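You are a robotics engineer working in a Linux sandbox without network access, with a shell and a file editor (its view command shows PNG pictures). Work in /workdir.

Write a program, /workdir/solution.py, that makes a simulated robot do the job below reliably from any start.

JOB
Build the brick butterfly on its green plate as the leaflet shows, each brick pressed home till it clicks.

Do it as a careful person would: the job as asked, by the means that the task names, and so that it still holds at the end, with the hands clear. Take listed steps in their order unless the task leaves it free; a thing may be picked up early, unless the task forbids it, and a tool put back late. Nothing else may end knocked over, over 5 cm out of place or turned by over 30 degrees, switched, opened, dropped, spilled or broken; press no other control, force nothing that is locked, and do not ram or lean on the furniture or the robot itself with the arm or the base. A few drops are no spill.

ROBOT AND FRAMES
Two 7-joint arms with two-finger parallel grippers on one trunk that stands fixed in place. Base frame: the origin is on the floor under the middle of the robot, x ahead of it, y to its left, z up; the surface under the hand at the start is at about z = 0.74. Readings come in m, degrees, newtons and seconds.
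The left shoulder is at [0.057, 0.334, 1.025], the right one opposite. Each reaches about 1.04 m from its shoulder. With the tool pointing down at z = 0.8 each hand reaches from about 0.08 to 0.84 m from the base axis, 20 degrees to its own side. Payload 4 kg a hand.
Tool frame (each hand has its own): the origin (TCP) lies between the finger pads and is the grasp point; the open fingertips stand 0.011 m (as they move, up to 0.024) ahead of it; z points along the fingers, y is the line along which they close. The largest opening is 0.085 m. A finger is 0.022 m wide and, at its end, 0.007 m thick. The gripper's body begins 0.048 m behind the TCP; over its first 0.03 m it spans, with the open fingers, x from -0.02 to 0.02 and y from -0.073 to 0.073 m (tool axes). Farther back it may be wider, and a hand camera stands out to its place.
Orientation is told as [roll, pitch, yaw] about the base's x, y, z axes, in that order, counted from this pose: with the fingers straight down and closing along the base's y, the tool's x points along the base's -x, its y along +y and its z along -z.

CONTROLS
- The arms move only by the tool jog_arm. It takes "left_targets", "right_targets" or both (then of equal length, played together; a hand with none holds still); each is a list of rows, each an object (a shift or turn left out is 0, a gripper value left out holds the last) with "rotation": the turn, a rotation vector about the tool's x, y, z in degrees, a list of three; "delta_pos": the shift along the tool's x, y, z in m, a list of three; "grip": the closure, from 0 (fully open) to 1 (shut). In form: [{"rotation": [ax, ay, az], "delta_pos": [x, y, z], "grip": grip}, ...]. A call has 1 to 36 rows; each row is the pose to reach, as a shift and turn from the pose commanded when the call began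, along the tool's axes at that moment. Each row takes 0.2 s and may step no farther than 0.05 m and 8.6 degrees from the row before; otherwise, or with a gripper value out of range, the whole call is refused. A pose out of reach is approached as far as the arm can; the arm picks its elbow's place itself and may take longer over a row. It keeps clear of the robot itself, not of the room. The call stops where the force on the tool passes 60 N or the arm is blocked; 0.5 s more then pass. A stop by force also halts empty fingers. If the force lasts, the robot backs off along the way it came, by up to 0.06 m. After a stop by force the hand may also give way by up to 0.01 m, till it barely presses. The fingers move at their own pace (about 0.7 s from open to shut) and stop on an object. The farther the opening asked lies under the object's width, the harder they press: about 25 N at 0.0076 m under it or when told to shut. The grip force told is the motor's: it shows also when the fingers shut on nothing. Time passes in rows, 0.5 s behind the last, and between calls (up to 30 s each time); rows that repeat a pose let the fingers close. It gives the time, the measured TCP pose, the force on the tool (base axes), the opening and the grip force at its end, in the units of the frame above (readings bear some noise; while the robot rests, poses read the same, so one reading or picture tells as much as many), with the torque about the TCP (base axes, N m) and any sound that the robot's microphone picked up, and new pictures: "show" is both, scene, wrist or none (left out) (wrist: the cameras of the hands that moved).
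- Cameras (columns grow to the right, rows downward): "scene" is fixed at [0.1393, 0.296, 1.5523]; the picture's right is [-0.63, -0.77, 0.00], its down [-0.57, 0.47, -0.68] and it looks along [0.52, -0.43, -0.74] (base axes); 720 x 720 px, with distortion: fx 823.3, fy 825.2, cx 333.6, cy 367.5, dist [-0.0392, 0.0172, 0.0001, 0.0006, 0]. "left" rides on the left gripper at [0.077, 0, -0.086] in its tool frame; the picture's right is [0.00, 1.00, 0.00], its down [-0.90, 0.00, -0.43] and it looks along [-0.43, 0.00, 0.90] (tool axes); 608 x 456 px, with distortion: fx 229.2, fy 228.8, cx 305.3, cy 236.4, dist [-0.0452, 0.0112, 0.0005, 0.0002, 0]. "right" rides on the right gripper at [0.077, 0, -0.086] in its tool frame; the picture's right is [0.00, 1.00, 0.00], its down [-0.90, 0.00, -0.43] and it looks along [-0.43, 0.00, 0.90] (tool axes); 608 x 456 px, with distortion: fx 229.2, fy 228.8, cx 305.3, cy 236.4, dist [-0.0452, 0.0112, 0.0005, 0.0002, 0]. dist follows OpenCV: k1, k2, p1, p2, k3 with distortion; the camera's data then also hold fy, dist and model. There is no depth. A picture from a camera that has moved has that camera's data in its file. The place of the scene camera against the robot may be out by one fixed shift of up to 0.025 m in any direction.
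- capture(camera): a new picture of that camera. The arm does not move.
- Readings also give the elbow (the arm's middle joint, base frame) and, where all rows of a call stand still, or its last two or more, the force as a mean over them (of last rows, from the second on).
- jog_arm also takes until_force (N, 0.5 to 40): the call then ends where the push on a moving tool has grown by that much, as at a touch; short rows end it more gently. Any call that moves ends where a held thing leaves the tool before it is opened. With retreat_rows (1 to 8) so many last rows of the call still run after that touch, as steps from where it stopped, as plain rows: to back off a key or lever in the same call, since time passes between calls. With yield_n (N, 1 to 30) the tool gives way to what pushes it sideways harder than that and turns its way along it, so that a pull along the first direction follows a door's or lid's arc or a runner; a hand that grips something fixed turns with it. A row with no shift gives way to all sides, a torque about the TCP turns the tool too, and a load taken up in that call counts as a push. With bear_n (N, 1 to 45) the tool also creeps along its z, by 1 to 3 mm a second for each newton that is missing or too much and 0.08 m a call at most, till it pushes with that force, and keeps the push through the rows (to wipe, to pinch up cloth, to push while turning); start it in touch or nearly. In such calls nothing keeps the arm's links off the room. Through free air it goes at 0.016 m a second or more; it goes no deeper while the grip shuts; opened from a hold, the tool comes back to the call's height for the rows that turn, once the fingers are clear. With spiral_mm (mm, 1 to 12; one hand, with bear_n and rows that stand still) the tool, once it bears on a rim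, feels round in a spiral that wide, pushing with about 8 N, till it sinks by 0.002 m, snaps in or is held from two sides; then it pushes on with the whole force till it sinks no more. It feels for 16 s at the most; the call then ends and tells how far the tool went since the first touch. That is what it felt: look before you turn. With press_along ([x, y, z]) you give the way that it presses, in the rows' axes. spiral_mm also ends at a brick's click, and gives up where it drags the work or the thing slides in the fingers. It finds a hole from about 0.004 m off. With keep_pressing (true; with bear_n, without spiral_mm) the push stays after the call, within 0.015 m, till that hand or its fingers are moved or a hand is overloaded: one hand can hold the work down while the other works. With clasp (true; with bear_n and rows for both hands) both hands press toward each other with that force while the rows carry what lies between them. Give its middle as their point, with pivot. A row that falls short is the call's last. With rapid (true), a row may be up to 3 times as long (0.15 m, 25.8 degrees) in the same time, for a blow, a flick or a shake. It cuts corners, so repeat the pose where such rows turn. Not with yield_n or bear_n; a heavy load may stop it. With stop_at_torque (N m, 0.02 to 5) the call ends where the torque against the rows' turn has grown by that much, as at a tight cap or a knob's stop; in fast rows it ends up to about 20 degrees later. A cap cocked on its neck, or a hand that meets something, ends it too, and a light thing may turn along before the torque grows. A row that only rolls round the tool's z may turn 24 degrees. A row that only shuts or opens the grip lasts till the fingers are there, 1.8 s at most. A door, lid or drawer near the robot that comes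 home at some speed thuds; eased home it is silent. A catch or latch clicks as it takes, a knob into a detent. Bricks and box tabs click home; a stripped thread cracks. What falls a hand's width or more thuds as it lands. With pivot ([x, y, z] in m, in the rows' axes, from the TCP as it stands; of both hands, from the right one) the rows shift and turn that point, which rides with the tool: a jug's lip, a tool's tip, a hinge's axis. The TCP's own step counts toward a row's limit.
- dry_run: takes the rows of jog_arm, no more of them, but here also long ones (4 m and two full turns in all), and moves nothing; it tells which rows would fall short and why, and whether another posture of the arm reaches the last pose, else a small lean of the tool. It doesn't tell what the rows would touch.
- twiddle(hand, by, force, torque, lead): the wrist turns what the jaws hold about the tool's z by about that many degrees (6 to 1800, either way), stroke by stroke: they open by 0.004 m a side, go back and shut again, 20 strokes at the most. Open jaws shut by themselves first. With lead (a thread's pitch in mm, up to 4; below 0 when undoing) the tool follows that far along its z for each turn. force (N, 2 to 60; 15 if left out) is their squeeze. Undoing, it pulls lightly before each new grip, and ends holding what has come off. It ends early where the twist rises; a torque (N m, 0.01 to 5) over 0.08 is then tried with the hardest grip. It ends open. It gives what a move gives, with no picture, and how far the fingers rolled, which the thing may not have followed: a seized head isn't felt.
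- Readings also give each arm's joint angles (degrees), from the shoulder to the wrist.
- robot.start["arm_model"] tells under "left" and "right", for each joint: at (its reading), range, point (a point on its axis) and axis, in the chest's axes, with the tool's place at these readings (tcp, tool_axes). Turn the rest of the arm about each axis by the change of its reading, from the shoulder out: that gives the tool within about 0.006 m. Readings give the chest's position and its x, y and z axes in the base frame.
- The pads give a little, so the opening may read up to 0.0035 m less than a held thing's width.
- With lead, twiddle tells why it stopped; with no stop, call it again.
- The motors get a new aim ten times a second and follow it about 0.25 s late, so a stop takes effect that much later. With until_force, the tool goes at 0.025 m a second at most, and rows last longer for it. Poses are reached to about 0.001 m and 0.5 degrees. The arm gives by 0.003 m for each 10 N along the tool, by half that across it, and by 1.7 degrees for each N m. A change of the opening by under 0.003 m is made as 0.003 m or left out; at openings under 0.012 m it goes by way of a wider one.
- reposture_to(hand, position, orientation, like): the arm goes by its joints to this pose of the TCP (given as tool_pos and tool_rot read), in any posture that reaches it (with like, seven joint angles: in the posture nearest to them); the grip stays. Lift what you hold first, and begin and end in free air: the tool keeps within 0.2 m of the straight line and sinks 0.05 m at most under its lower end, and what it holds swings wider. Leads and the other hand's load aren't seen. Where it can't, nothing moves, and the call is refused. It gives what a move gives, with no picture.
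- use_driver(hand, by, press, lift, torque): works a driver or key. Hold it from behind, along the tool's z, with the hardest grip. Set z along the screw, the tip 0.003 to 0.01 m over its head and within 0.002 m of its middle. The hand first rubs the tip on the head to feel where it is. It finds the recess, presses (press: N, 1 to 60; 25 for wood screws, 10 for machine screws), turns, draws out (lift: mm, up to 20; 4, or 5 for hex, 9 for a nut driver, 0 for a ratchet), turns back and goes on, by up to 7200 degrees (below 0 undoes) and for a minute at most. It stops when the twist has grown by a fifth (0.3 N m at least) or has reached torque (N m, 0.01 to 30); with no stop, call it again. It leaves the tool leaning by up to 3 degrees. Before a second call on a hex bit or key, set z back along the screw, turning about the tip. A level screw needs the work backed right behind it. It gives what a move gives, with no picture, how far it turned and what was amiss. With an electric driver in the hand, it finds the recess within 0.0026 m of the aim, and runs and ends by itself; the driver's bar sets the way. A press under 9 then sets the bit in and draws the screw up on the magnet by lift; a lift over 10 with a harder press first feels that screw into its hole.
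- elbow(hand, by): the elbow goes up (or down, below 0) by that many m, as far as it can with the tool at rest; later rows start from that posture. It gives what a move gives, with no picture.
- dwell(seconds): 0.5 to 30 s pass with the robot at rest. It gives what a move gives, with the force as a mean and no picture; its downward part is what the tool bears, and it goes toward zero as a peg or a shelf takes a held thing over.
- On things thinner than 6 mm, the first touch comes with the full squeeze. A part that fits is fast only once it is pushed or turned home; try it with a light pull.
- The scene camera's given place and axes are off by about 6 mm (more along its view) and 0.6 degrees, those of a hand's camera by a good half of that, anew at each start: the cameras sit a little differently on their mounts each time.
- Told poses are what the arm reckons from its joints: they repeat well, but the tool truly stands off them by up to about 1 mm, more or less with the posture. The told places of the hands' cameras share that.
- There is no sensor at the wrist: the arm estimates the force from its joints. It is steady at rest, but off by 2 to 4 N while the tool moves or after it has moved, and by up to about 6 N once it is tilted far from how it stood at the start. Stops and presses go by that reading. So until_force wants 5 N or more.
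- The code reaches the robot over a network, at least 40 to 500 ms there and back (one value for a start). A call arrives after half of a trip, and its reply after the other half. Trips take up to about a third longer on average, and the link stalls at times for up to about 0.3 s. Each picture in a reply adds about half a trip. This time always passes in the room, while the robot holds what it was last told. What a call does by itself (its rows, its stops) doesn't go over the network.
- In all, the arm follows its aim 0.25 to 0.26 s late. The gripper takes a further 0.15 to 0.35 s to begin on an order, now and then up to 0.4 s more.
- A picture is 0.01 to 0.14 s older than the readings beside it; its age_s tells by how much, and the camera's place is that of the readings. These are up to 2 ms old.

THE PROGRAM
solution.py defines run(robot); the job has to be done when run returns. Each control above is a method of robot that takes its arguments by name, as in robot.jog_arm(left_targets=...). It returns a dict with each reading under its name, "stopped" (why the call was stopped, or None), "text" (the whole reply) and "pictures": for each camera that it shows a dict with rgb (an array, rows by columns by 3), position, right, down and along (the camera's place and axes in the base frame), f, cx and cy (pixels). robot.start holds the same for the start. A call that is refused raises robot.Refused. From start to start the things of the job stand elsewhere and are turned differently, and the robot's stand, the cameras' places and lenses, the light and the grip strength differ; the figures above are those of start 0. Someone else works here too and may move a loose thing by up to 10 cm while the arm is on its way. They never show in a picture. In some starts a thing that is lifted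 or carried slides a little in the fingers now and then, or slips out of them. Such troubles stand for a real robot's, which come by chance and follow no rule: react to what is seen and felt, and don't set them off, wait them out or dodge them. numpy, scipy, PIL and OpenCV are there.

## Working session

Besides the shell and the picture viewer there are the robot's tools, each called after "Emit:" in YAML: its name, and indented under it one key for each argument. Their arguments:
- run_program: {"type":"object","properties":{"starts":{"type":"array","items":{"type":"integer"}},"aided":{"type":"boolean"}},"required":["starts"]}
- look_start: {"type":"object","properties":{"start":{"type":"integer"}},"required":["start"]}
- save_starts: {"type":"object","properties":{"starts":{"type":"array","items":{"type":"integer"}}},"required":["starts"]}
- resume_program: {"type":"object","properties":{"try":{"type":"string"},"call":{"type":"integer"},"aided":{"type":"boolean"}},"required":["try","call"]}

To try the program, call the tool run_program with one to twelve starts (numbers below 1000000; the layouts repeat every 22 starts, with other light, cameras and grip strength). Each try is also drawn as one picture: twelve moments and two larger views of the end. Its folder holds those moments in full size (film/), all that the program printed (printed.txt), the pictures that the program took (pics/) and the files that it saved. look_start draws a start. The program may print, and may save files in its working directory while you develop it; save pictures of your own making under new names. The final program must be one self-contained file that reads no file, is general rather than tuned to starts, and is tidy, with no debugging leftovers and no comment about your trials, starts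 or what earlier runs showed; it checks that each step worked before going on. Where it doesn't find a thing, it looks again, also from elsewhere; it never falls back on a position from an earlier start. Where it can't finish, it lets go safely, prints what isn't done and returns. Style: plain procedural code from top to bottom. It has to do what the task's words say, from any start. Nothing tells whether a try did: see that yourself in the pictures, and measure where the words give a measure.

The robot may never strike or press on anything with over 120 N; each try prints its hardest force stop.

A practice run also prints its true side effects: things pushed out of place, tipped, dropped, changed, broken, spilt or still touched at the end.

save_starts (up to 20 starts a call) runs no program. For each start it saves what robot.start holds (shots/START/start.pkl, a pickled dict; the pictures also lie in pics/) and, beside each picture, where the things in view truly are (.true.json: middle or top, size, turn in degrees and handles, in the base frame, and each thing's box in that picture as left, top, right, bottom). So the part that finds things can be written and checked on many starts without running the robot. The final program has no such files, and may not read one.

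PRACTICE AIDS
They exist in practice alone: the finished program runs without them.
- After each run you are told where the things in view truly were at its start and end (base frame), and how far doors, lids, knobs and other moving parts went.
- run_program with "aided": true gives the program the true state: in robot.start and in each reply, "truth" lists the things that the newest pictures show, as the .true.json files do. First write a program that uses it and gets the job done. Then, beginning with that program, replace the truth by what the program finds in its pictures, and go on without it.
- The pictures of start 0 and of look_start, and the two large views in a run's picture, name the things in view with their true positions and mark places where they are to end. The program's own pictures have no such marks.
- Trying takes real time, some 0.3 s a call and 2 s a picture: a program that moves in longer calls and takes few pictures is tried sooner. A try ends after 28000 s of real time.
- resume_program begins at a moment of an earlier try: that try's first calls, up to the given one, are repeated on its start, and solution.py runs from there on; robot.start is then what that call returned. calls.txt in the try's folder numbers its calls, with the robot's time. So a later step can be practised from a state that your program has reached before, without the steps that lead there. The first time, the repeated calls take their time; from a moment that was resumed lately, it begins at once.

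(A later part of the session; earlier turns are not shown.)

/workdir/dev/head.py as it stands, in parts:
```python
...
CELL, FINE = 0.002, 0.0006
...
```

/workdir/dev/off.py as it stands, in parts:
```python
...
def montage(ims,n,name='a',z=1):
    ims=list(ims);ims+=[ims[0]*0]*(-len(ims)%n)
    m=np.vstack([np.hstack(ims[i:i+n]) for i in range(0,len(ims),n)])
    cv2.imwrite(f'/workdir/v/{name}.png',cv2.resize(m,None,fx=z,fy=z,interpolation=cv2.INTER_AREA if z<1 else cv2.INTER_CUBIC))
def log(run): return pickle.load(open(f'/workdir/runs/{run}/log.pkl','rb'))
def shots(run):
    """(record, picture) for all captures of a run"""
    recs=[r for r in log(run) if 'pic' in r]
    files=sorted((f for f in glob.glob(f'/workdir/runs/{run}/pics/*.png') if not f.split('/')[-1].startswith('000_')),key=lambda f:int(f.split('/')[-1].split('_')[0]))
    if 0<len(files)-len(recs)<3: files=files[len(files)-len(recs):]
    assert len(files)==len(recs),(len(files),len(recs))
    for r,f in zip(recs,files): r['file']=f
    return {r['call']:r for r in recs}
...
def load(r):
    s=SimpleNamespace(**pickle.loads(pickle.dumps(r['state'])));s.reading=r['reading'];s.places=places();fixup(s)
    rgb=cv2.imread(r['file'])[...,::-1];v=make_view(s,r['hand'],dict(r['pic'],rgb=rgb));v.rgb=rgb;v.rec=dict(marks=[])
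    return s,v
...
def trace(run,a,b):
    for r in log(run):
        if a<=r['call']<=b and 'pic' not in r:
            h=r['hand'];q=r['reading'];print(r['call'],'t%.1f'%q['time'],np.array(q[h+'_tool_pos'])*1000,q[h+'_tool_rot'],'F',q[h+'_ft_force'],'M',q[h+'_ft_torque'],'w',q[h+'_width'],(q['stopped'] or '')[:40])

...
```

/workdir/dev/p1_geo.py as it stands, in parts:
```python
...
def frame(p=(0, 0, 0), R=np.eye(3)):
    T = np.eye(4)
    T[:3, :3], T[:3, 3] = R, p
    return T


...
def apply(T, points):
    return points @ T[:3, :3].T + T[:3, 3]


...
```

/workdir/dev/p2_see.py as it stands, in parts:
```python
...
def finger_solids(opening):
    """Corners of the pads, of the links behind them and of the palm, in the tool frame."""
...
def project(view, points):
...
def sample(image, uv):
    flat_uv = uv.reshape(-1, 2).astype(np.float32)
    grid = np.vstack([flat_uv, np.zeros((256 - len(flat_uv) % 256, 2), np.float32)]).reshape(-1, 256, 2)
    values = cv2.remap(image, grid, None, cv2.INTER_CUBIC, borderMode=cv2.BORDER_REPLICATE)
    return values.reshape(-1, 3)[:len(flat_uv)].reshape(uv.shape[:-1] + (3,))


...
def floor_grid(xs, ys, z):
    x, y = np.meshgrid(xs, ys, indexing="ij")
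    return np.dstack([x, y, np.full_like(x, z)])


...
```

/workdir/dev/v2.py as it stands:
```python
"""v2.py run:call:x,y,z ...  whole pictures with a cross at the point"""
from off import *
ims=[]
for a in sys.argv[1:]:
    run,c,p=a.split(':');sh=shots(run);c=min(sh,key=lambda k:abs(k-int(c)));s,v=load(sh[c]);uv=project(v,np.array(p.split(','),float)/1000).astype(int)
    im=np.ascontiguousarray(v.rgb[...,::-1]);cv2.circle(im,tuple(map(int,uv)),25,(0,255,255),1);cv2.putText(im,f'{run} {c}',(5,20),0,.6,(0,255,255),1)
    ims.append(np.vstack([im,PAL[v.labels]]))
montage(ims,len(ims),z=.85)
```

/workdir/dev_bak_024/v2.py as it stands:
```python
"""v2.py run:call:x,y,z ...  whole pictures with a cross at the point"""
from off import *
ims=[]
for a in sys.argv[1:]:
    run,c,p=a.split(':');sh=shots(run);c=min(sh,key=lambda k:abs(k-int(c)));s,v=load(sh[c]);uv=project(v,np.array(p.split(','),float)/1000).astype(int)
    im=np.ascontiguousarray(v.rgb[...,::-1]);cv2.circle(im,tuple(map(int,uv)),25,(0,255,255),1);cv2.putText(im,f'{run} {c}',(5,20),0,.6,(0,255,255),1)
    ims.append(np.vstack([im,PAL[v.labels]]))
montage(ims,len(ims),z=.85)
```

View /workdir/v/a.png

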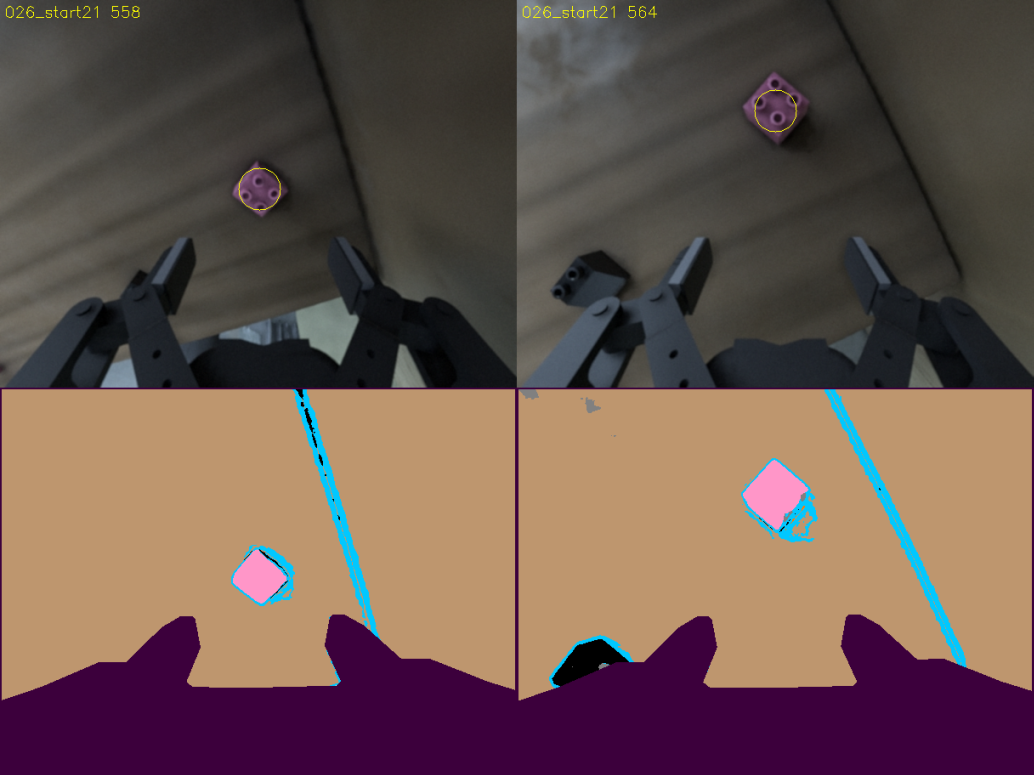

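```bash
cd /workdir/dev && cat p2_see.py | sed -n 1,100p && python - <<'E'
from off import *
sh=shots('026_start21')
for c,pts in ((558,[(352,0),(436,300)]),(564,[(368,0),(520,320)])):
    s,v=load(sh[c])
    ys=np.arange(-.8,-.65,.001)
    for x in (.6,.7,.8):
        P=np.c_[np.full(len(ys),x),ys,np.full(len(ys),.74)]
        g=sample(v.image,project(v,P)).mean(-1)
        print(c,x,'darkest y',ys[g.argmin()].round(4))
G=frame((.5553,-.6467,.7748),Rotation.from_euler('xyz',[0.2,25,154.3],degrees=True).as_matrix()@np.diag([-1.,1,-1]))
for sol in finger_solids(.085): print(apply(G,np.array(sol))[:,1].min().round(4))
print(apply(G,np.array([(x,y,z) for x in(-.02,.02) for y in(-.073,.073) for z in(-.048,-.078)]))[:,1].min().round(4))
E
```

```text
# ---- Pictures ----

def fingertip(opening):
    """How far the fingertips stand ahead of the TCP."""
    return np.interp(opening, [0.017, 0.032, 0.049, 0.068, 0.085], [0.024, 0.0233, 0.021, 0.017, 0.011])


def finger_solids(opening):
    """Corners of the pads, of the links behind them and of the palm, in the tool frame."""
    y, tip = opening / 2, fingertip(opening)
    pad = [(FINGER_HALF_WIDTH, y, y + thick, tip - back)
           for thick, back in ((0.007, 0), (0.0135, 0.011), (0.019, 0.04))]
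    link = [(0.0135, y, y + 0.028, tip - 0.039), (0.02, y / 2 + 0.002, 0.075, -0.045)]
    palm = [(0.02, 0, 0.075, -0.045), (0.04, 0, 0.075, -0.075)]
    return [np.array([(a * x, side * b, z) for x, inner, outer, z in part for a in (-1, 1) for b in (inner, outer)])
            for part in (pad, link, palm) for side in (-1, 1)]


def project(view, points):
    c = (points - view.T[:3, 3]) @ view.T[:3, :3]
    z = np.maximum(c[..., 2], 1e-3)
    x, y = c[..., 0] / z, c[..., 1] / z
    k1, k2, p1, p2, k3 = view.dist
    r2 = np.minimum(x * x + y * y, 6)
    gain = 1 + r2 * (k1 + r2 * (k2 + r2 * k3))
    u = x * gain + 2 * p1 * x * y + p2 * (r2 + 2 * x * x)
    v = y * gain + 2 * p2 * x * y + p1 * (r2 + 2 * y * y)
    return np.stack([u, v], -1) * view.focal + view.centre


def sample(image, uv):
    flat_uv = uv.reshape(-1, 2).astype(np.float32)
    grid = np.vstack([flat_uv, np.zeros((256 - len(flat_uv) % 256, 2), np.float32)]).reshape(-1, 256, 2)
    values = cv2.remap(image, grid, None, cv2.INTER_CUBIC, borderMode=cv2.BORDER_REPLICATE)
    return values.reshape(-1, 3)[:len(flat_uv)].reshape(uv.shape[:-1] + (3,))


def label_at(view, points):
    u, v = np.moveaxis(np.round(project(view, points)).astype(int), -1, 0)
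    return view.labels[np.clip(v, 0, view.labels.shape[0] - 1), np.clip(u, 0, view.labels.shape[1] - 1)]


def outline(view, points):
    """Mask of the pixels that the convex hull of the points covers."""
    hull = cv2.convexHull(np.round(np.clip(project(view, points), -2000, 2000) * 16).astype(np.int32))
    return cv2.fillConvexPoly(np.zeros(view.image.shape[:2], np.uint8), hull, 1, cv2.LINE_8, 4) > 0


def floor_grid(xs, ys, z):
    x, y = np.meshgrid(xs, ys, indexing="ij")
    return np.dstack([x, y, np.full_like(x, z)])


def label_pixels(image, hidden, balance):
    """Name each pixel's colour. Hue is taken in linear light, where glare doesn't change it, and brightness is
    measured against the wood nearby."""
    smooth = (cv2.GaussianBlur(image, (0, 0), 0.9) + 8) * balance
    r, g, b = np.moveaxis(smooth ** 2.2, -1, 0)
    hue = np.degrees(np.arctan2(np.sqrt(3) * (g - b), 2 * r - g - b))
    vivid = np.log(smooth.max(-1) / smooth.min(-1))
    light = np.log(smooth).mean(-1)
    woodlike = (hue > 5) & (hue < 55) & (vivid > 0.13) & (vivid < 0.62) & ~hidden
    weight = woodlike + 1e-6
    for _ in range(2):
        wood = cv2.GaussianBlur(light * weight, (0, 0), 25) / cv2.GaussianBlur(weight, (0, 0), 25)
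        weight = (woodlike & (light > wood - 0.35)) + 1e-6
    light -= wood
    labels = np.where(woodlike, WOOD, GREY).astype(np.uint8)
    labels[np.hypot(*np.gradient(light)) > 0.04] = EDGE
    labels[(light < np.where(woodlike, np.where(vivid < 0.22, -0.55, -0.85), -0.25)) & (vivid < 0.4)] = BLACK
    labels[woodlike & (image.max(-1) > 245) & (light > 0.15)] = GREY
    labels[(light > 0.38) & (vivid < 0.3)] = WHITE
    labels[(hue > 19) & (hue < 50) & ((vivid > 0.65) | (vivid > 0.38) & (light > 0.4))] = YELLOW
    for label, low, high, least in ((GREEN, 105, 160, 0.2), (PURPLE, -118, -80, 0.3), (PINK, -45, -8, 0.25),
                                    (RED, -8, 5, 0.6), (ORANGE, 5, 19, 0.48)):
        labels[(hue > low) & (hue <= high) & (vivid > least)] = label
    labels[hidden] = HIDDEN
    return labels


def make_view(s, hand, picture):
    axes = Rotation.from_matrix(np.array([picture["right"], picture["down"], picture["along"]]).T).as_matrix()
    view = SimpleNamespace(T=frame(picture["position"], axes) @ s.mount[hand], tool=tool(s, hand),
                           calibrated=hand in s.calibrated,
                           focal=np.array([picture["f"], picture["fy"]]), dist=picture["dist"],
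                           centre=np.array([picture["cx"], picture["cy"]]),
                           image=cv2.GaussianBlur(picture["rgb"].astype(np.float32), (0, 0), 0.6))
    fingers = [outline(view, apply(view.tool, part)) for part in finger_solids(s.reading[hand + "_width"])]
    hidden = ndimage.binary_dilation(np.any(fingers, 0), iterations=3 if view.calibrated else 12)
    hidden[:2], hidden[-2:], hidden[:, :2], hidden[:, -2:] = True, True, True, True
    if hand not in s.balance:
        x, y = view.T[:2, 3]
        below = floor_grid(x + np.arange(0, 0.2, 0.004), y + np.arange(-0.2, 0.2, 0.004), s.table).reshape(-1, 3)
        colours = np.log(sample(view.image, project(view, below)).clip(0) + 8)
        s.balance[hand] = np.exp(WOOD_TINT - np.median(colours - colours[:, 1:2], 0))
    view.labels = label_pixels(view.image, hidden, s.balance[hand])
    return view
558 0.6 darkest y -0.707
558 0.7 darkest y -0.708
558 0.8 darkest y -0.719
564 0.6 darkest y -0.707
564 0.7 darkest y -0.709
564 0.8 darkest y -0.741
-0.6148
-0.7014
-0.6252
-0.7137
-0.6484
-0.716
-0.7113
```

```bash
cd /workdir/dev && cat p3_fit.py
```

```text
# ---- Shapes of the parts, and fitting them to pictures ----

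def corners(kind):
    """Corners of a part's body, without its studs."""
    a, b = (n * PITCH / 2 - GAP for n in STUDS[kind])
    top = PLATE if kind == "plate" else BODY
    if kind == "round":
        return np.array([(a * np.cos(t), a * np.sin(t), z) for t in np.arange(16) * np.pi / 8 for z in (0, top)])
    front = [(a, LIP), (0, top)] if kind == "slope" else [(a, top)]
    return np.array([(x, y, z) for x, z in [(-a, 0), (a, 0), *front, (-a, top)] for y in (-b, b)])


def stud_tops(kind):
    nx, ny = STUDS[kind]
    top = (PLATE if kind == "plate" else BODY) + STUD_HEIGHT
    return np.array([((i - (nx - 1) / 2) * PITCH, (j - (ny - 1) / 2) * PITCH, top)
                     for i in range(1 if kind == "slope" else nx) for j in range(ny)])


def circle(size, count):
    t = np.arange(count) * 2 * np.pi / count
    return size * np.c_[np.cos(t), np.sin(t), 0 * t]


@lru_cache(None)
def hull_points(kind):
    points = np.vstack([corners(kind)] + [top + circle(STUD_RADIUS, 8) for top in stud_tops(kind)])
    return points[ConvexHull(points).vertices]


@lru_cache(None)
def faces(kind):
    return np.unique(ConvexHull(corners(kind)).equations.round(6), axis=0)


@lru_cache(None)
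def edges(kind):
    """Short pieces of the edges that a picture may show: four points each, their direction, the normals of the
    faces that meet there, and whether it is a rim (of a stud, or underneath), which is brighter than its sides."""
    pieces, planes, points = [], faces(kind), corners(kind)
    up, down = [(0, 0, 1)] * 2, [(0, 0, -1)] * 2

    def add_line(start, end, normals, rim):
        length = norm(end - start)
        along, count = (end - start) / length, 4 * max(1, round(length / 0.006))
        margin = min(0.0008, length / 8)
        line = start + np.outer(margin + (np.arange(count) + 0.5) / count * (length - 2 * margin), along)
        pieces.extend((p, [along] * 4, normals, rim) for p in line.reshape(-1, 4, 3))

    def add_ring(centre, size, way, normals):
        arcs = circle(1, 24).reshape(6, 4, 3)
        pieces.extend((centre + size * arc, way * np.cross(normals[0], arc), normals, True) for arc in arcs)

    touching = np.abs(points @ planes[:, :3].T + planes[:, 3]) < 1e-5
    for i, j in zip(*np.triu_indices(len(planes), 1)):
        ends = points[touching[:, i] & touching[:, j]]
        if len(ends) == 2:
            add_line(*ends, (planes[i, :3], planes[j, :3]), False)
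    for top in stud_tops(kind):
        add_ring(top, HOLE_RADIUS, 1, up)
        add_ring(top, STUD_RADIUS, -1, up)
    if kind == "round":
        add_ring(np.zeros(3), STUD_RADIUS, 1, down)
    elif kind != "plate":
        x, y = (np.array(STUDS[kind]) - 1) * PITCH / 2 + STUD_RADIUS
        hollow = np.array([(x, y, 0), (x, -y, 0), (-x, -y, 0), (-x, y, 0)])
        for start, end in zip(hollow, np.roll(hollow, -1, 0)):
            add_line(start, end, down, True)
        for x in (np.arange(STUDS[kind][0] - 1) - (STUDS[kind][0] - 2) / 2) * PITCH:
            add_ring(np.array([x, 0, 0]), STUD_RADIUS, 1, down)
            add_ring(np.array([x, 0, 0]), TUBE_RADIUS, -1, down)
    return [np.array(column) for column in zip(*pieces)]


def unobstructed(view, points, parts):
    """Which points the camera sees past the fingers and past the parts, a list of (kind, pose)."""
    seen = label_at(view, points) != HIDDEN
    for kind, T in parts:
        planes, back = faces(kind), inv(T)
        start, eye = apply(back, points), apply(back, view.T[:3, 3])
        height = start @ planes[:, :3].T + planes[:, 3] + 0.0003
        rate = (eye - start) @ planes[:, :3].T + 1e-12
        enter = np.where(rate < 0, -height / rate, 0).max(1).clip(0)
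        leave = np.where(rate > 0, -height / rate, 1).min(1).clip(None, 1)
        seen &= enter >= leave
    return seen


def visible_edges(view, parts, T, others=()):
    """The outline and stud rims that the camera sees of parts given in the frame T."""
    found = []
    for kind, local in parts:
        points, along, normals, rim = edges(kind)
        ray = apply(inv(T @ local), view.T[:3, 3]) - points.mean(1)
        facing = np.einsum("nk,njk->nj", ray / norm(ray, axis=1, keepdims=True), normals)
        keep = np.where(rim, facing[:, 0] > 0.2, facing[:, 0] * facing[:, 1] < 0)
        found.append((apply(local, points[keep]), along[keep] @ local[:3, :3].T, rim[keep]))
    points, along, rim = (np.concatenate(column) for column in zip(*found))
    keep = unobstructed(view, apply(T, points.mean(1)), [(kind, T @ local) for kind, local in parts] + list(others))
    return points[keep], along[keep], rim[keep]


def across(view, model, T):
    """Where the edge points lie in the picture, and the directions across the edges there."""
    uv = project(view, apply(T, model[0]))
    along = project(view, apply(T, model[0] + 1e-4 * model[1])) - uv
    return uv, along[..., ::-1] * [-1, 1] / (norm(along, axis=-1, keepdims=True) + 1e-9)


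def contrast(step, rim):
    return np.where(rim, step.sum(-1) / np.sqrt(3), norm(step, axis=-1))


def edge_contrast(view, model, T):
    uv, normal = across(view, model, T)
    return contrast((sample(view.image, uv + 0.8 * normal) - sample(view.image, uv - 0.8 * normal)).mean(1), model[2])


def edge_score(view, model, T):
    return np.tanh(edge_contrast(view, model, T) / 25).sum()


def best_of(view, model, poses):
    return max(poses, key=lambda T: edge_score(view, model, T))


def edge_offsets(view, model, uv, normal, span):
    """How far each piece of edge lies from where the picture shows it, and how clear it is there."""
    steps = np.arange(-span - 1, span + 1.01, 0.5)
    profile = sample(view.image, uv[:, :, None] + normal[:, :, None] * steps[:, None]).mean(1)
    response = contrast(profile[:, 2:] - profile[:, :-2], model[2][:, None])
    before, middle, after, steps = response[:, :-2], response[:, 1:-1], response[:, 2:], steps[2:-2]
    peaks = np.where((middle >= before) & (middle > after), middle.clip(0), 0)
    k = np.arange(len(uv)), np.argmax(peaks * np.exp(-0.5 * (steps / span) ** 2), 1)
    offset = steps[k[1]] + 0.25 * (before[k] - after[k]) / np.minimum(before[k] - 2 * middle[k] + after[k], -1e-6)
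    return np.where(peaks[k] > 0, offset, 0), peaks[k]


def fit(sights, start, sigma):
    """Refine a pose on the edges of one or more pictures, given as (view, edges); sigma tells how far it may
    plausibly lie from the start, in its own frame. Also returns the share of the edges that match."""
    x, sigma = np.zeros(6), np.array(sigma)
    sights = [(view, model) for view, model in sights if len(model[0]) >= 10]
    if not sights:
        return start, 0.0
    for span in (2.5, 2, 1.5, 1.5, 1.5, 1.5):
        rows = []
        for view, model in sights:
            uv, normal = across(view, model, start @ nudge(x))
            shifts = [((project(view, apply(start @ nudge(x + e), model[0])) - uv) * normal).sum(-1).mean(1) / 1e-5
                      for e in np.eye(6) * 1e-5]
            rows.append((*edge_offsets(view, model, uv, normal, span), np.stack(shifts, 1)))
        offset, strength, J = (np.concatenate(column) for column in zip(*rows))
        trust, dx = strength ** 2 / (strength ** 2 + np.median(strength) ** 2 + 1) / 0.4 ** 2, np.zeros(6)
        for _ in range(6):
            weight = trust / (1 + (3 * (offset - J @ dx) / span) ** 2) ** 2
            dx = np.linalg.solve(J.T @ (J * weight[:, None]) + np.diag(sigma ** -2),
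                                 J.T @ (weight * offset) - x / sigma ** 2)
        x = x + dx
    return start @ nudge(x), np.mean((np.abs(offset - J @ dx) < 0.7) & (strength > 2))
```

```bash
cd /workdir/dev && cat > w1.py <<'E'
from off import *
import re
runs=sorted(glob.glob('/workdir/runs/02[456]_start*'))
seen={}
for r in runs:
    n=int(r.split('start')[1]); seen.setdefault(n%22,r.split('/')[-1])
print(sorted(seen))
ims=[];data={}
for lay,run in sorted(seen.items()):
    sh=shots(run);cs=sorted(sh)[:10]
    s,v=load(sh[cs[5]]);s2,v2=load(sh[cs[6]])
    g=floor_grid(np.arange(1.0,.45,-.003),np.arange(-.5,-1.0,-.003),.74)
    im=sample(v.image,project(v,g)).clip(0,255);im=(im*110/np.median(im)).clip(0,255).astype(np.uint8)[...,::-1].copy()
    cv2.putText(im,f'{lay}',(3,15),0,.5,(0,255,255),1);ims.append(im)
    data[run]=[(sh[c]) for c in cs]
montage(ims,6,z=1)
E
python w1.py
```

```text
[0, 1, 2, 3, 4, 5, 6, 7, 8, 9, 10, 11, 12, 13, 14, 15, 16, 18, 19, 20, 21]
```

View /workdir/v/a.png

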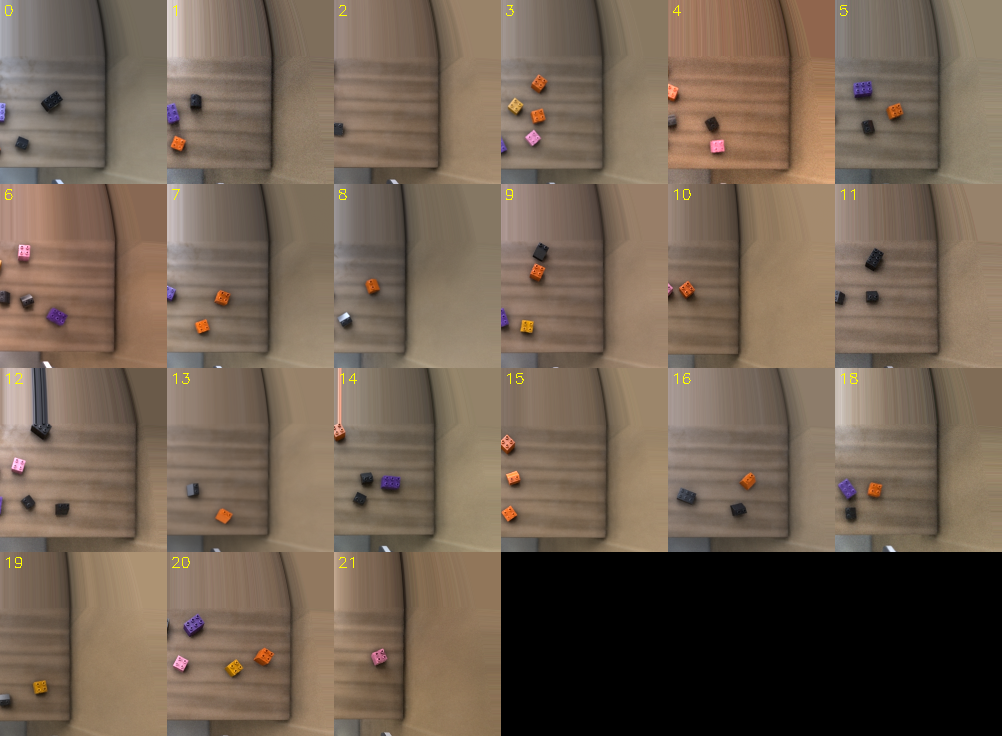

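```bash
cd /workdir/dev && cat > w2.py <<'E'
from off import *
def prof(s,view):
    ys=np.arange(-1.0,-0.6,CELL)
    grid=floor_grid(np.arange(0.55,0.78,0.01),ys,s.table)
    light=np.median(np.log(sample(view.image,project(view,grid)).mean(-1).clip(0)+8),0)
    seam=ndimage.black_tophat(light,15)
    k=seam.argmax();rest=seam.copy();rest[max(0,k-8):k+9]=0
    return ys[k],seam[k],rest.max()
for r in sorted(glob.glob('/workdir/runs/02[456]_start*')):
    run=r.split('/')[-1];sh=shots(run);cs=sorted(sh)
    s,v=load(sh[cs[5]]);a=prof(s,v)
    last=sh[cs[-1]]['state'];v.T=v.T@last['mount']['right'];b=prof(s,v)
    print(run,'wall %.0f depth %.2f rest %.2f'%(a[0]*1000,a[1],a[2]),'| calibrated %.0f'%(b[0]*1000) if 'right' in last['calibrated'] else '','| span %.0f %.0f'%tuple(np.array(last['span'])*1000))
E
python w2.py; grep -v "    ! " ../runs/026_start19/out.txt | cut -c1-170 | head -60
```

```text
024_start31 wall -806 depth 0.42 rest 0.03 | calibrated -806 | span -615 393
024_start33 wall -806 depth 0.40 rest 0.07 | calibrated -806 | span -616 300
024_start35 wall -804 depth 0.40 rest 0.04 | calibrated -808 | span -663 300
024_start37 wall -816 depth 0.40 rest 0.01 | calibrated -808 | span -535 395
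024_start38 wall -860 depth 0.38 rest 0.03 | calibrated -854 | span -730 300
024_start40 wall -806 depth 0.53 rest 0.04 | calibrated -808 | span -614 393
024_start44 wall -816 depth 0.47 rest 0.04 | calibrated -808 | span -650 300
024_start47 wall -804 depth 0.42 rest 0.08 | calibrated -806 | span -611 300
024_start50 wall -844 depth 0.69 rest 0.08 | calibrated -856 | span -664 300
024_start53 wall -818 depth 0.42 rest 0.06 | calibrated -808 | span -621 300
024_start55 wall -808 depth 0.62 rest 0.06 | calibrated -806 | span -613 393
024_start57 wall -806 depth 0.66 rest 0.09 | calibrated -806 | span -665 300
025_start67 wall -814 depth 0.63 rest 0.06 | calibrated -808 | span -582 300
025_start68 wall -814 depth 0.40 rest 0.02 | calibrated -808 | span -509 300
025_start70 wall -864 depth 0.36 rest 0.09 | calibrated -858 | span -708 300
025_start71 wall -810 depth 0.41 rest 0.13 | calibrated -808 | span -673 300
025_start73 wall -804 depth 0.55 rest 0.02 | calibrated -810 | span -660 300
025_start74 wall -714 depth 0.53 rest 0.06 | calibrated -708 | span -611 358
025_start76 wall -712 depth 0.51 rest 0.01 | calibrated -706 | span -554 315
025_start78 wall -906 depth 0.37 rest 0.03 | calibrated -910 | span -683 300
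025_start80 wall -800 depth 0.42 rest 0.05 | calibrated -806 | span -663 300
025_start85 wall -708 depth 0.45 rest 0.02 | calibrated -706 | span -616 415
025_start86 wall -870 depth 0.40 rest 0.06 | calibrated -860 | span -777 300
025_start87 wall -708 depth 0.60 rest 0.02 | calibrated -708 | span -631 375
026_start10 wall -706 depth 0.59 rest 0.01 | calibrated -706 | span -549 313
026_start19 wall -706 depth 0.46 rest 0.02 | calibrated -710 | span -617 406
026_start21 wall -708 depth 0.64 rest 0.03 | calibrated -712 | span -632 370
[27 t64]   plate [ 698.79 -126.13  744.28    0.      0.17    9.54] share 0.92 wrong 0
[27 t64] survey 20 front 0.4920000000000001 purple 726,106 red 670,100 orange 664,-292 red 551,362 orange 567,-192 pink 644,-378 purple 569,-31 purple 634,16 orange 784,-
[29 t74] touch 0.0
[32 t81]   plate [ 702.16 -126.34  745.24   -0.07   -0.2     9.62] share 0.87 wrong 0
[34 t87]   plate [ 700.04 -125.43  744.66   -0.27    0.21    9.57] share 0.98 wrong 0
[36 t91]   plate [ 699.74 -125.01  745.1    -0.25    0.18    9.58] share 0.99 wrong 0
[38 t97]   plate [ 701.3  -123.35  744.52   -0.08    0.26    9.58] share 0.76 wrong 0
[38 t97] calibration left [-1.07 -3.39  3.89] [-0.1  -0.07 -0.41] worst 0.6242449268641161
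[38 t97] ===== 0 black 2x3
[38 t97] clear the way [-0.1   0.16] 5
[40 t103]   identify black | 2x3 [615.1 149.  739.4 106.2] sc 10.7 cov 15.3 sh 0.93 st [18 21 18 20 19 16] | 2x2 [612.9 156.7 739.5  16.4] sc 8.3 cov 10.4 sh 0.91 st [20 
[40 t103] clear the way [-0.1   0.16] 5
[40 t103] ferry black 2x3 [0.62 0.15]  ('left', '-0', '0.064 0.00')
[43 t113]   pick left [615.1  149.03 763.7  180.     0.    16.23] short -0.0 width 0.0477 of 0.0475 23.7
[46 t120]   put down [527.   172.   763.7  180.     0.   -19.29] lean -0 short 0.1
[49 t125] clear the way [-0.1   0.16] 4
[51 t128]   identify red | round [674.  100.8 739.7  -4. ] sc 5.2 cov 2.6 sh 1.00 st [26]
[51 t128] clear the way [-0.1   0.16] 4
[51 t128] ferry red round [0.67 0.1 ]  ('left', '-0', '0.031 0.00')
[54 t136]   pick left [673.96 100.76 766.5  180.     0.   -20.  ] short -0.5 width 0.0157 of 0.0154 23.8
[57 t144]   put down [671.   172.   766.   180.     0.   -14.95] lean -0 short 0.1
[59 t147] clear the way [-0.1   0.16] 3
[61 t151]   identify purple | 2x3 [568.8 -36.8 740.   79.9] sc 12.2 cov 19.1 sh 1.00 st [28 27 28 26 25 24] | 2x3 [559.6 -43.3 740.2 169.8] sc 6.6 cov 9.0 sh 0.69 st [28 
[61 t151] clear the way [-0.1   0.16] 3
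[61 t151] ferry purple 2x3 [ 0.57 -0.04]  ('left', '0', '0.064 0.00')
[64 t160]   pick left [568.81 -36.84 763.7  180.     0.   -10.11] short -0.7 width 0.0477 of 0.0475 23.6
[67 t170]   put down [735.   212.   763.   180.     0.   -10.31] lean 0 short 0.9
[69 t173] clear the way [-0.1   0.16] 2
[71 t177]   identify purple | 2x3 [635.8  19.8 740.2 162.3] sc 11.8 cov 17.8 sh 0.98 st [26 26 24 26 22 25] | 2x3 [640.8   9.9 739.7  72.3] sc 6.4 cov 8.2 sh 0.68 st [ 0 
[71 t177] clear the way [-0.1   0.16] 2
[71 t177] ferry purple 2x3 [0.64 0.02]  ('left', '0', '0.048 0.00')
[74 t185]   pick left [635.76  19.78 765.82 180.     0.   -17.7 ] short -0.1 width 0.0317 of 0.0315 24.2
[77 t194]   put down [671.   276.   765.7  180.     0.    -5.47] lean 0 short 0.9
[79 t198] clear the way [-0.1   0.16] 1
[81 t202]   identify white | round [ 550.1 -116.8  740.4   -0. ] sc 4.9 cov 2.5 sh 0.91 st [24]
[81 t202] clear the way [-0.1   0.16] 1
[81 t202] ferry white round [ 0.55 -0.12]  ('left', '0', '0.031 0.00')
[84 t211]   pick left [ 550.15 -116.84  766.5   180.      0.    -40.  ] short -0.6 width 0.0157 of 0.0154 23.9
[87 t218]   put down [ 527.  -156.   765.9  180.     0.   -46.6] lean 0 short 0.1
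[91 t225]   plate [ 788.35 -125.93  739.58    0.05    0.3     9.16] share 0.74 wrong 0
[115 t281]   plate [ 788.67 -126.01  739.4     0.11    0.16    9.18] share 0.81 wrong 0
[115 t281] survey 22 front 0.4960000000000001 purple 729,107 purple 670,273 orange 662,-293 red 553,363 orange 568,-192 pink 643,-379 purple 737,208 red 670,171 orange 78
[115 t281] clear the way [-0.19  0.16] 2
[117 t287]   identify purple | 2x3 [729.7 107.4 740.8  67. ] sc 11.7 cov 16.9 sh 1.00 st [24 26 26 27 25 24] | 2x3 [733.8  96.9 740.5 157. ] sc 5.8 cov 6.2 sh 0.68 st [ 0
[117 t287] clear the way [-0.19  0.16] 2
[117 t287] ferry purple 2x3 [0.73 0.11]  ('left', '15', '0.064 0.28')
[120 t295]   pick left [726.53 108.71 765.83 180.   -15.   -23.01] short -0.0 width 0.0477 of 0.0475 23.7
[123 t304]   put down [744.14 324.18 765.8  180.   -15.   -18.92] lean 15 short 0.5
[125 t307] clear the way [-0.19  0.16] 1
[127 t312]   identify orange | slope [831.    5.9 741.1 -26.4] sc 7.7 cov 10.8 sh 0.98 st [27 26] | 2x2 [831.    5.9 740.5  63.5] sc 5.4 cov 10.5 sh 0.54 st [ 2 27  2 26]
[127 t312] clear the way [-0.19  0.16] 1
[127 t312] ferry orange slope [0.83 0.01]  ('left', '25', '0.048 0.51')
[130 t321]   pick left [825.17   8.74 768.29 180.   -25.   -26.4 ] short -0.2 width 0.0317 of 0.0315 24.0
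[133 t331]   put down [671.9  348.9  768.1  180.   -25.   -28.78] lean 25 short -1.5
[137 t340]   plate [ 788.6  -126.05  739.32    0.13    0.18    9.18] share 0.80 wrong 0
[146 t368]   plate [ 773.87 -124.88  739.58    0.26   -0.08    0.43] share 0.20 wrong 1
[146 t368]   plate [ 771.06 -122.34  740.28   -0.08    0.03   88.62] share 0.20 wrong 3
[146 t368]   plate [ 780.46 -113.1   739.91    0.1    -0.01  -88.01] share 0.23 wrong 1
[146 t368]   plate [ 775.34 -124.53  740.06    0.     -0.09 -177.18] share 0.22 wrong 0
[148 t375]   plate [ 785.14 -114.48  740.1     0.07   -0.06   -1.12] share 0.23 wrong 9
```

```bash
cd /workdir/dev && grep -v "    ! " ../runs/026_start19/out.txt | cut -c1-130 | sed -n '60,200p' | awk 'NR%4==1' | head -24; grep "    ! " ../runs/026_start19/out.txt | cut -c1-260 | head; python -c "
from off import *
trace('026_start19',136,148)"; python v2.py 026_start19:137:790,-126,746 026_start19:146:790,-126,746
```

```text
[148 t375]   plate [ 785.14 -114.48  740.1     0.07   -0.06   -1.12] share 0.23 wrong 9
[172 t431]   plate [ 790.23 -125.68  739.49    0.12    0.16    9.21] share 0.82 wrong 0
[181 t460]   plate [ 785.56 -127.07  739.77   -0.01    0.06   94.16] share 0.21 wrong 0
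[183 t465]   plate [ 781.62 -119.1   739.85    0.13   -0.2    91.43] share 0.23 wrong 0
[185 t470]   plate [ 781.28 -126.36  739.93   -0.01    0.12   89.08] share 0.22 wrong 0
[209 t525] survey 21 front 0.4940000000000001 purple 670,272 orange 567,-192 pink 644,-378 purple 748,322 purple 736,208 orange 67
[218 t555]   plate [ 786.79 -123.42  739.23   -0.24    0.16  -80.99] share 0.41 wrong 0
[220 t561]   plate [ 781.07 -114.61  739.92    0.07    0.21  -93.21] share 0.20 wrong 3
[222 t566]   plate [ 783.15 -124.81  740.08    0.1     0.02  -91.37] share 0.21 wrong 2
[248 t627]   plate [ 792.03 -126.4   739.5     0.1     0.2     9.22] share 0.80 wrong 0
[257 t656]   plate [ 785.52 -120.01  739.75   -0.16    0.05 -178.55] share 0.25 wrong 0
[259 t661]   plate [ 775.77 -123.59  740.18   -0.01    0.06  178.61] share 0.22 wrong 7
[292 t749]   plate [ 782.15 -124.47  739.85   -0.01   -0.06    4.68] share 0.21 wrong 0
[294 t754]   plate [ 789.22 -116.48  739.53    0.07    0.23   -1.82] share 0.23 wrong 2
[296 t760]   plate [ 789.29 -114.56  740.03    0.12    0.09   -2.23] share 0.22 wrong 9
[320 t816]   plate [ 795.74 -127.97  739.47    0.1     0.18    9.43] share 0.79 wrong 0
[331 t850]   plate [ 784.75 -128.62  739.69    0.11    0.02   93.8 ] share 0.22 wrong 0
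[333 t855]   plate [ 787.75 -128.04  739.62    0.11    0.06   88.92] share 0.23 wrong 1
[357 t911] survey 21 front 0.4940000000000001 purple 669,272 purple 748,321 orange 676,344 orange 663,-294 red 553,364 orange 567,
[368 t945]   plate [ 790.06 -125.59  740.     -0.1    -0.02  -86.89] share 0.22 wrong 0
[370 t951]   plate [ 780.56 -128.63  740.27    0.08    0.11  -91.37] share 0.21 wrong 5
[396 t1012]   plate [ 799.44 -129.4   739.37    0.1     0.18    9.53] share 0.78 wrong 0
[405 t1041]   plate [ 791.96 -124.79  739.93    0.09   -0.05 -176.65] share 0.21 wrong 0
[407 t1047]   plate [ 781.4  -125.86  740.04    0.08   -0.05  178.89] share 0.22 wrong 7
136 t340.0 [631.3 -74.2 870.4] [0.2, 25.0, -179.9] F [-1.5, -1.5, 1.3] M [0.34, -0.46, 0.11] w 0.048 
138 t344.7 [ 707.9 -139.7  800.1] [0.0, 35.2, -170.9] F [3.1, -0.9, 0.8] M [0.17, 0.15, 0.18] w 0.04 
139 t348.1 [ 708.4 -140.   773. ] [0.0, 35.1, -170.9] F [1.7, -0.7, 0.8] M [0.17, 0.04, 0.23] w 0.04 stopped in row 12 (left hand): the force
140 t356.2 [574.8 -27.7 770.2] [0.1, 35.2, -170.9] F [1.5, -1.8, 2.0] M [0.32, 0.08, 0.15] w 0.04 
141 t360.3 [518.2  20.7 769.8] [0.0, 35.2, -170.9] F [1.0, -0.3, 0.8] M [0.2, -0.26, -0.07] w 0.04 
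142 t362.4 [517.6  20.8 810.5] [0.0, 35.2, -170.9] F [0.0, -1.4, -0.2] M [0.26, -0.22, -0.08] w 0.04 
143 t364.9 [512.9  35.  870.7] [0.0, 24.9, -180.0] F [0.4, -1.5, 1.0] M [0.34, -0.1, 0.01] w 0.04 
145 t368.6 [498.5  74.7 940.5] [-0.1, 24.9, -180.0] F [0.0, 0.0, -1.2] M [0.13, -0.42, -0.17] w 0.04 
147 t375.2 [478.1 -26.  980.5] [-0.1, 24.9, -180.0] F [1.1, -0.2, 1.0] M [0.09, 0.0, -0.02] w 0.04 
```

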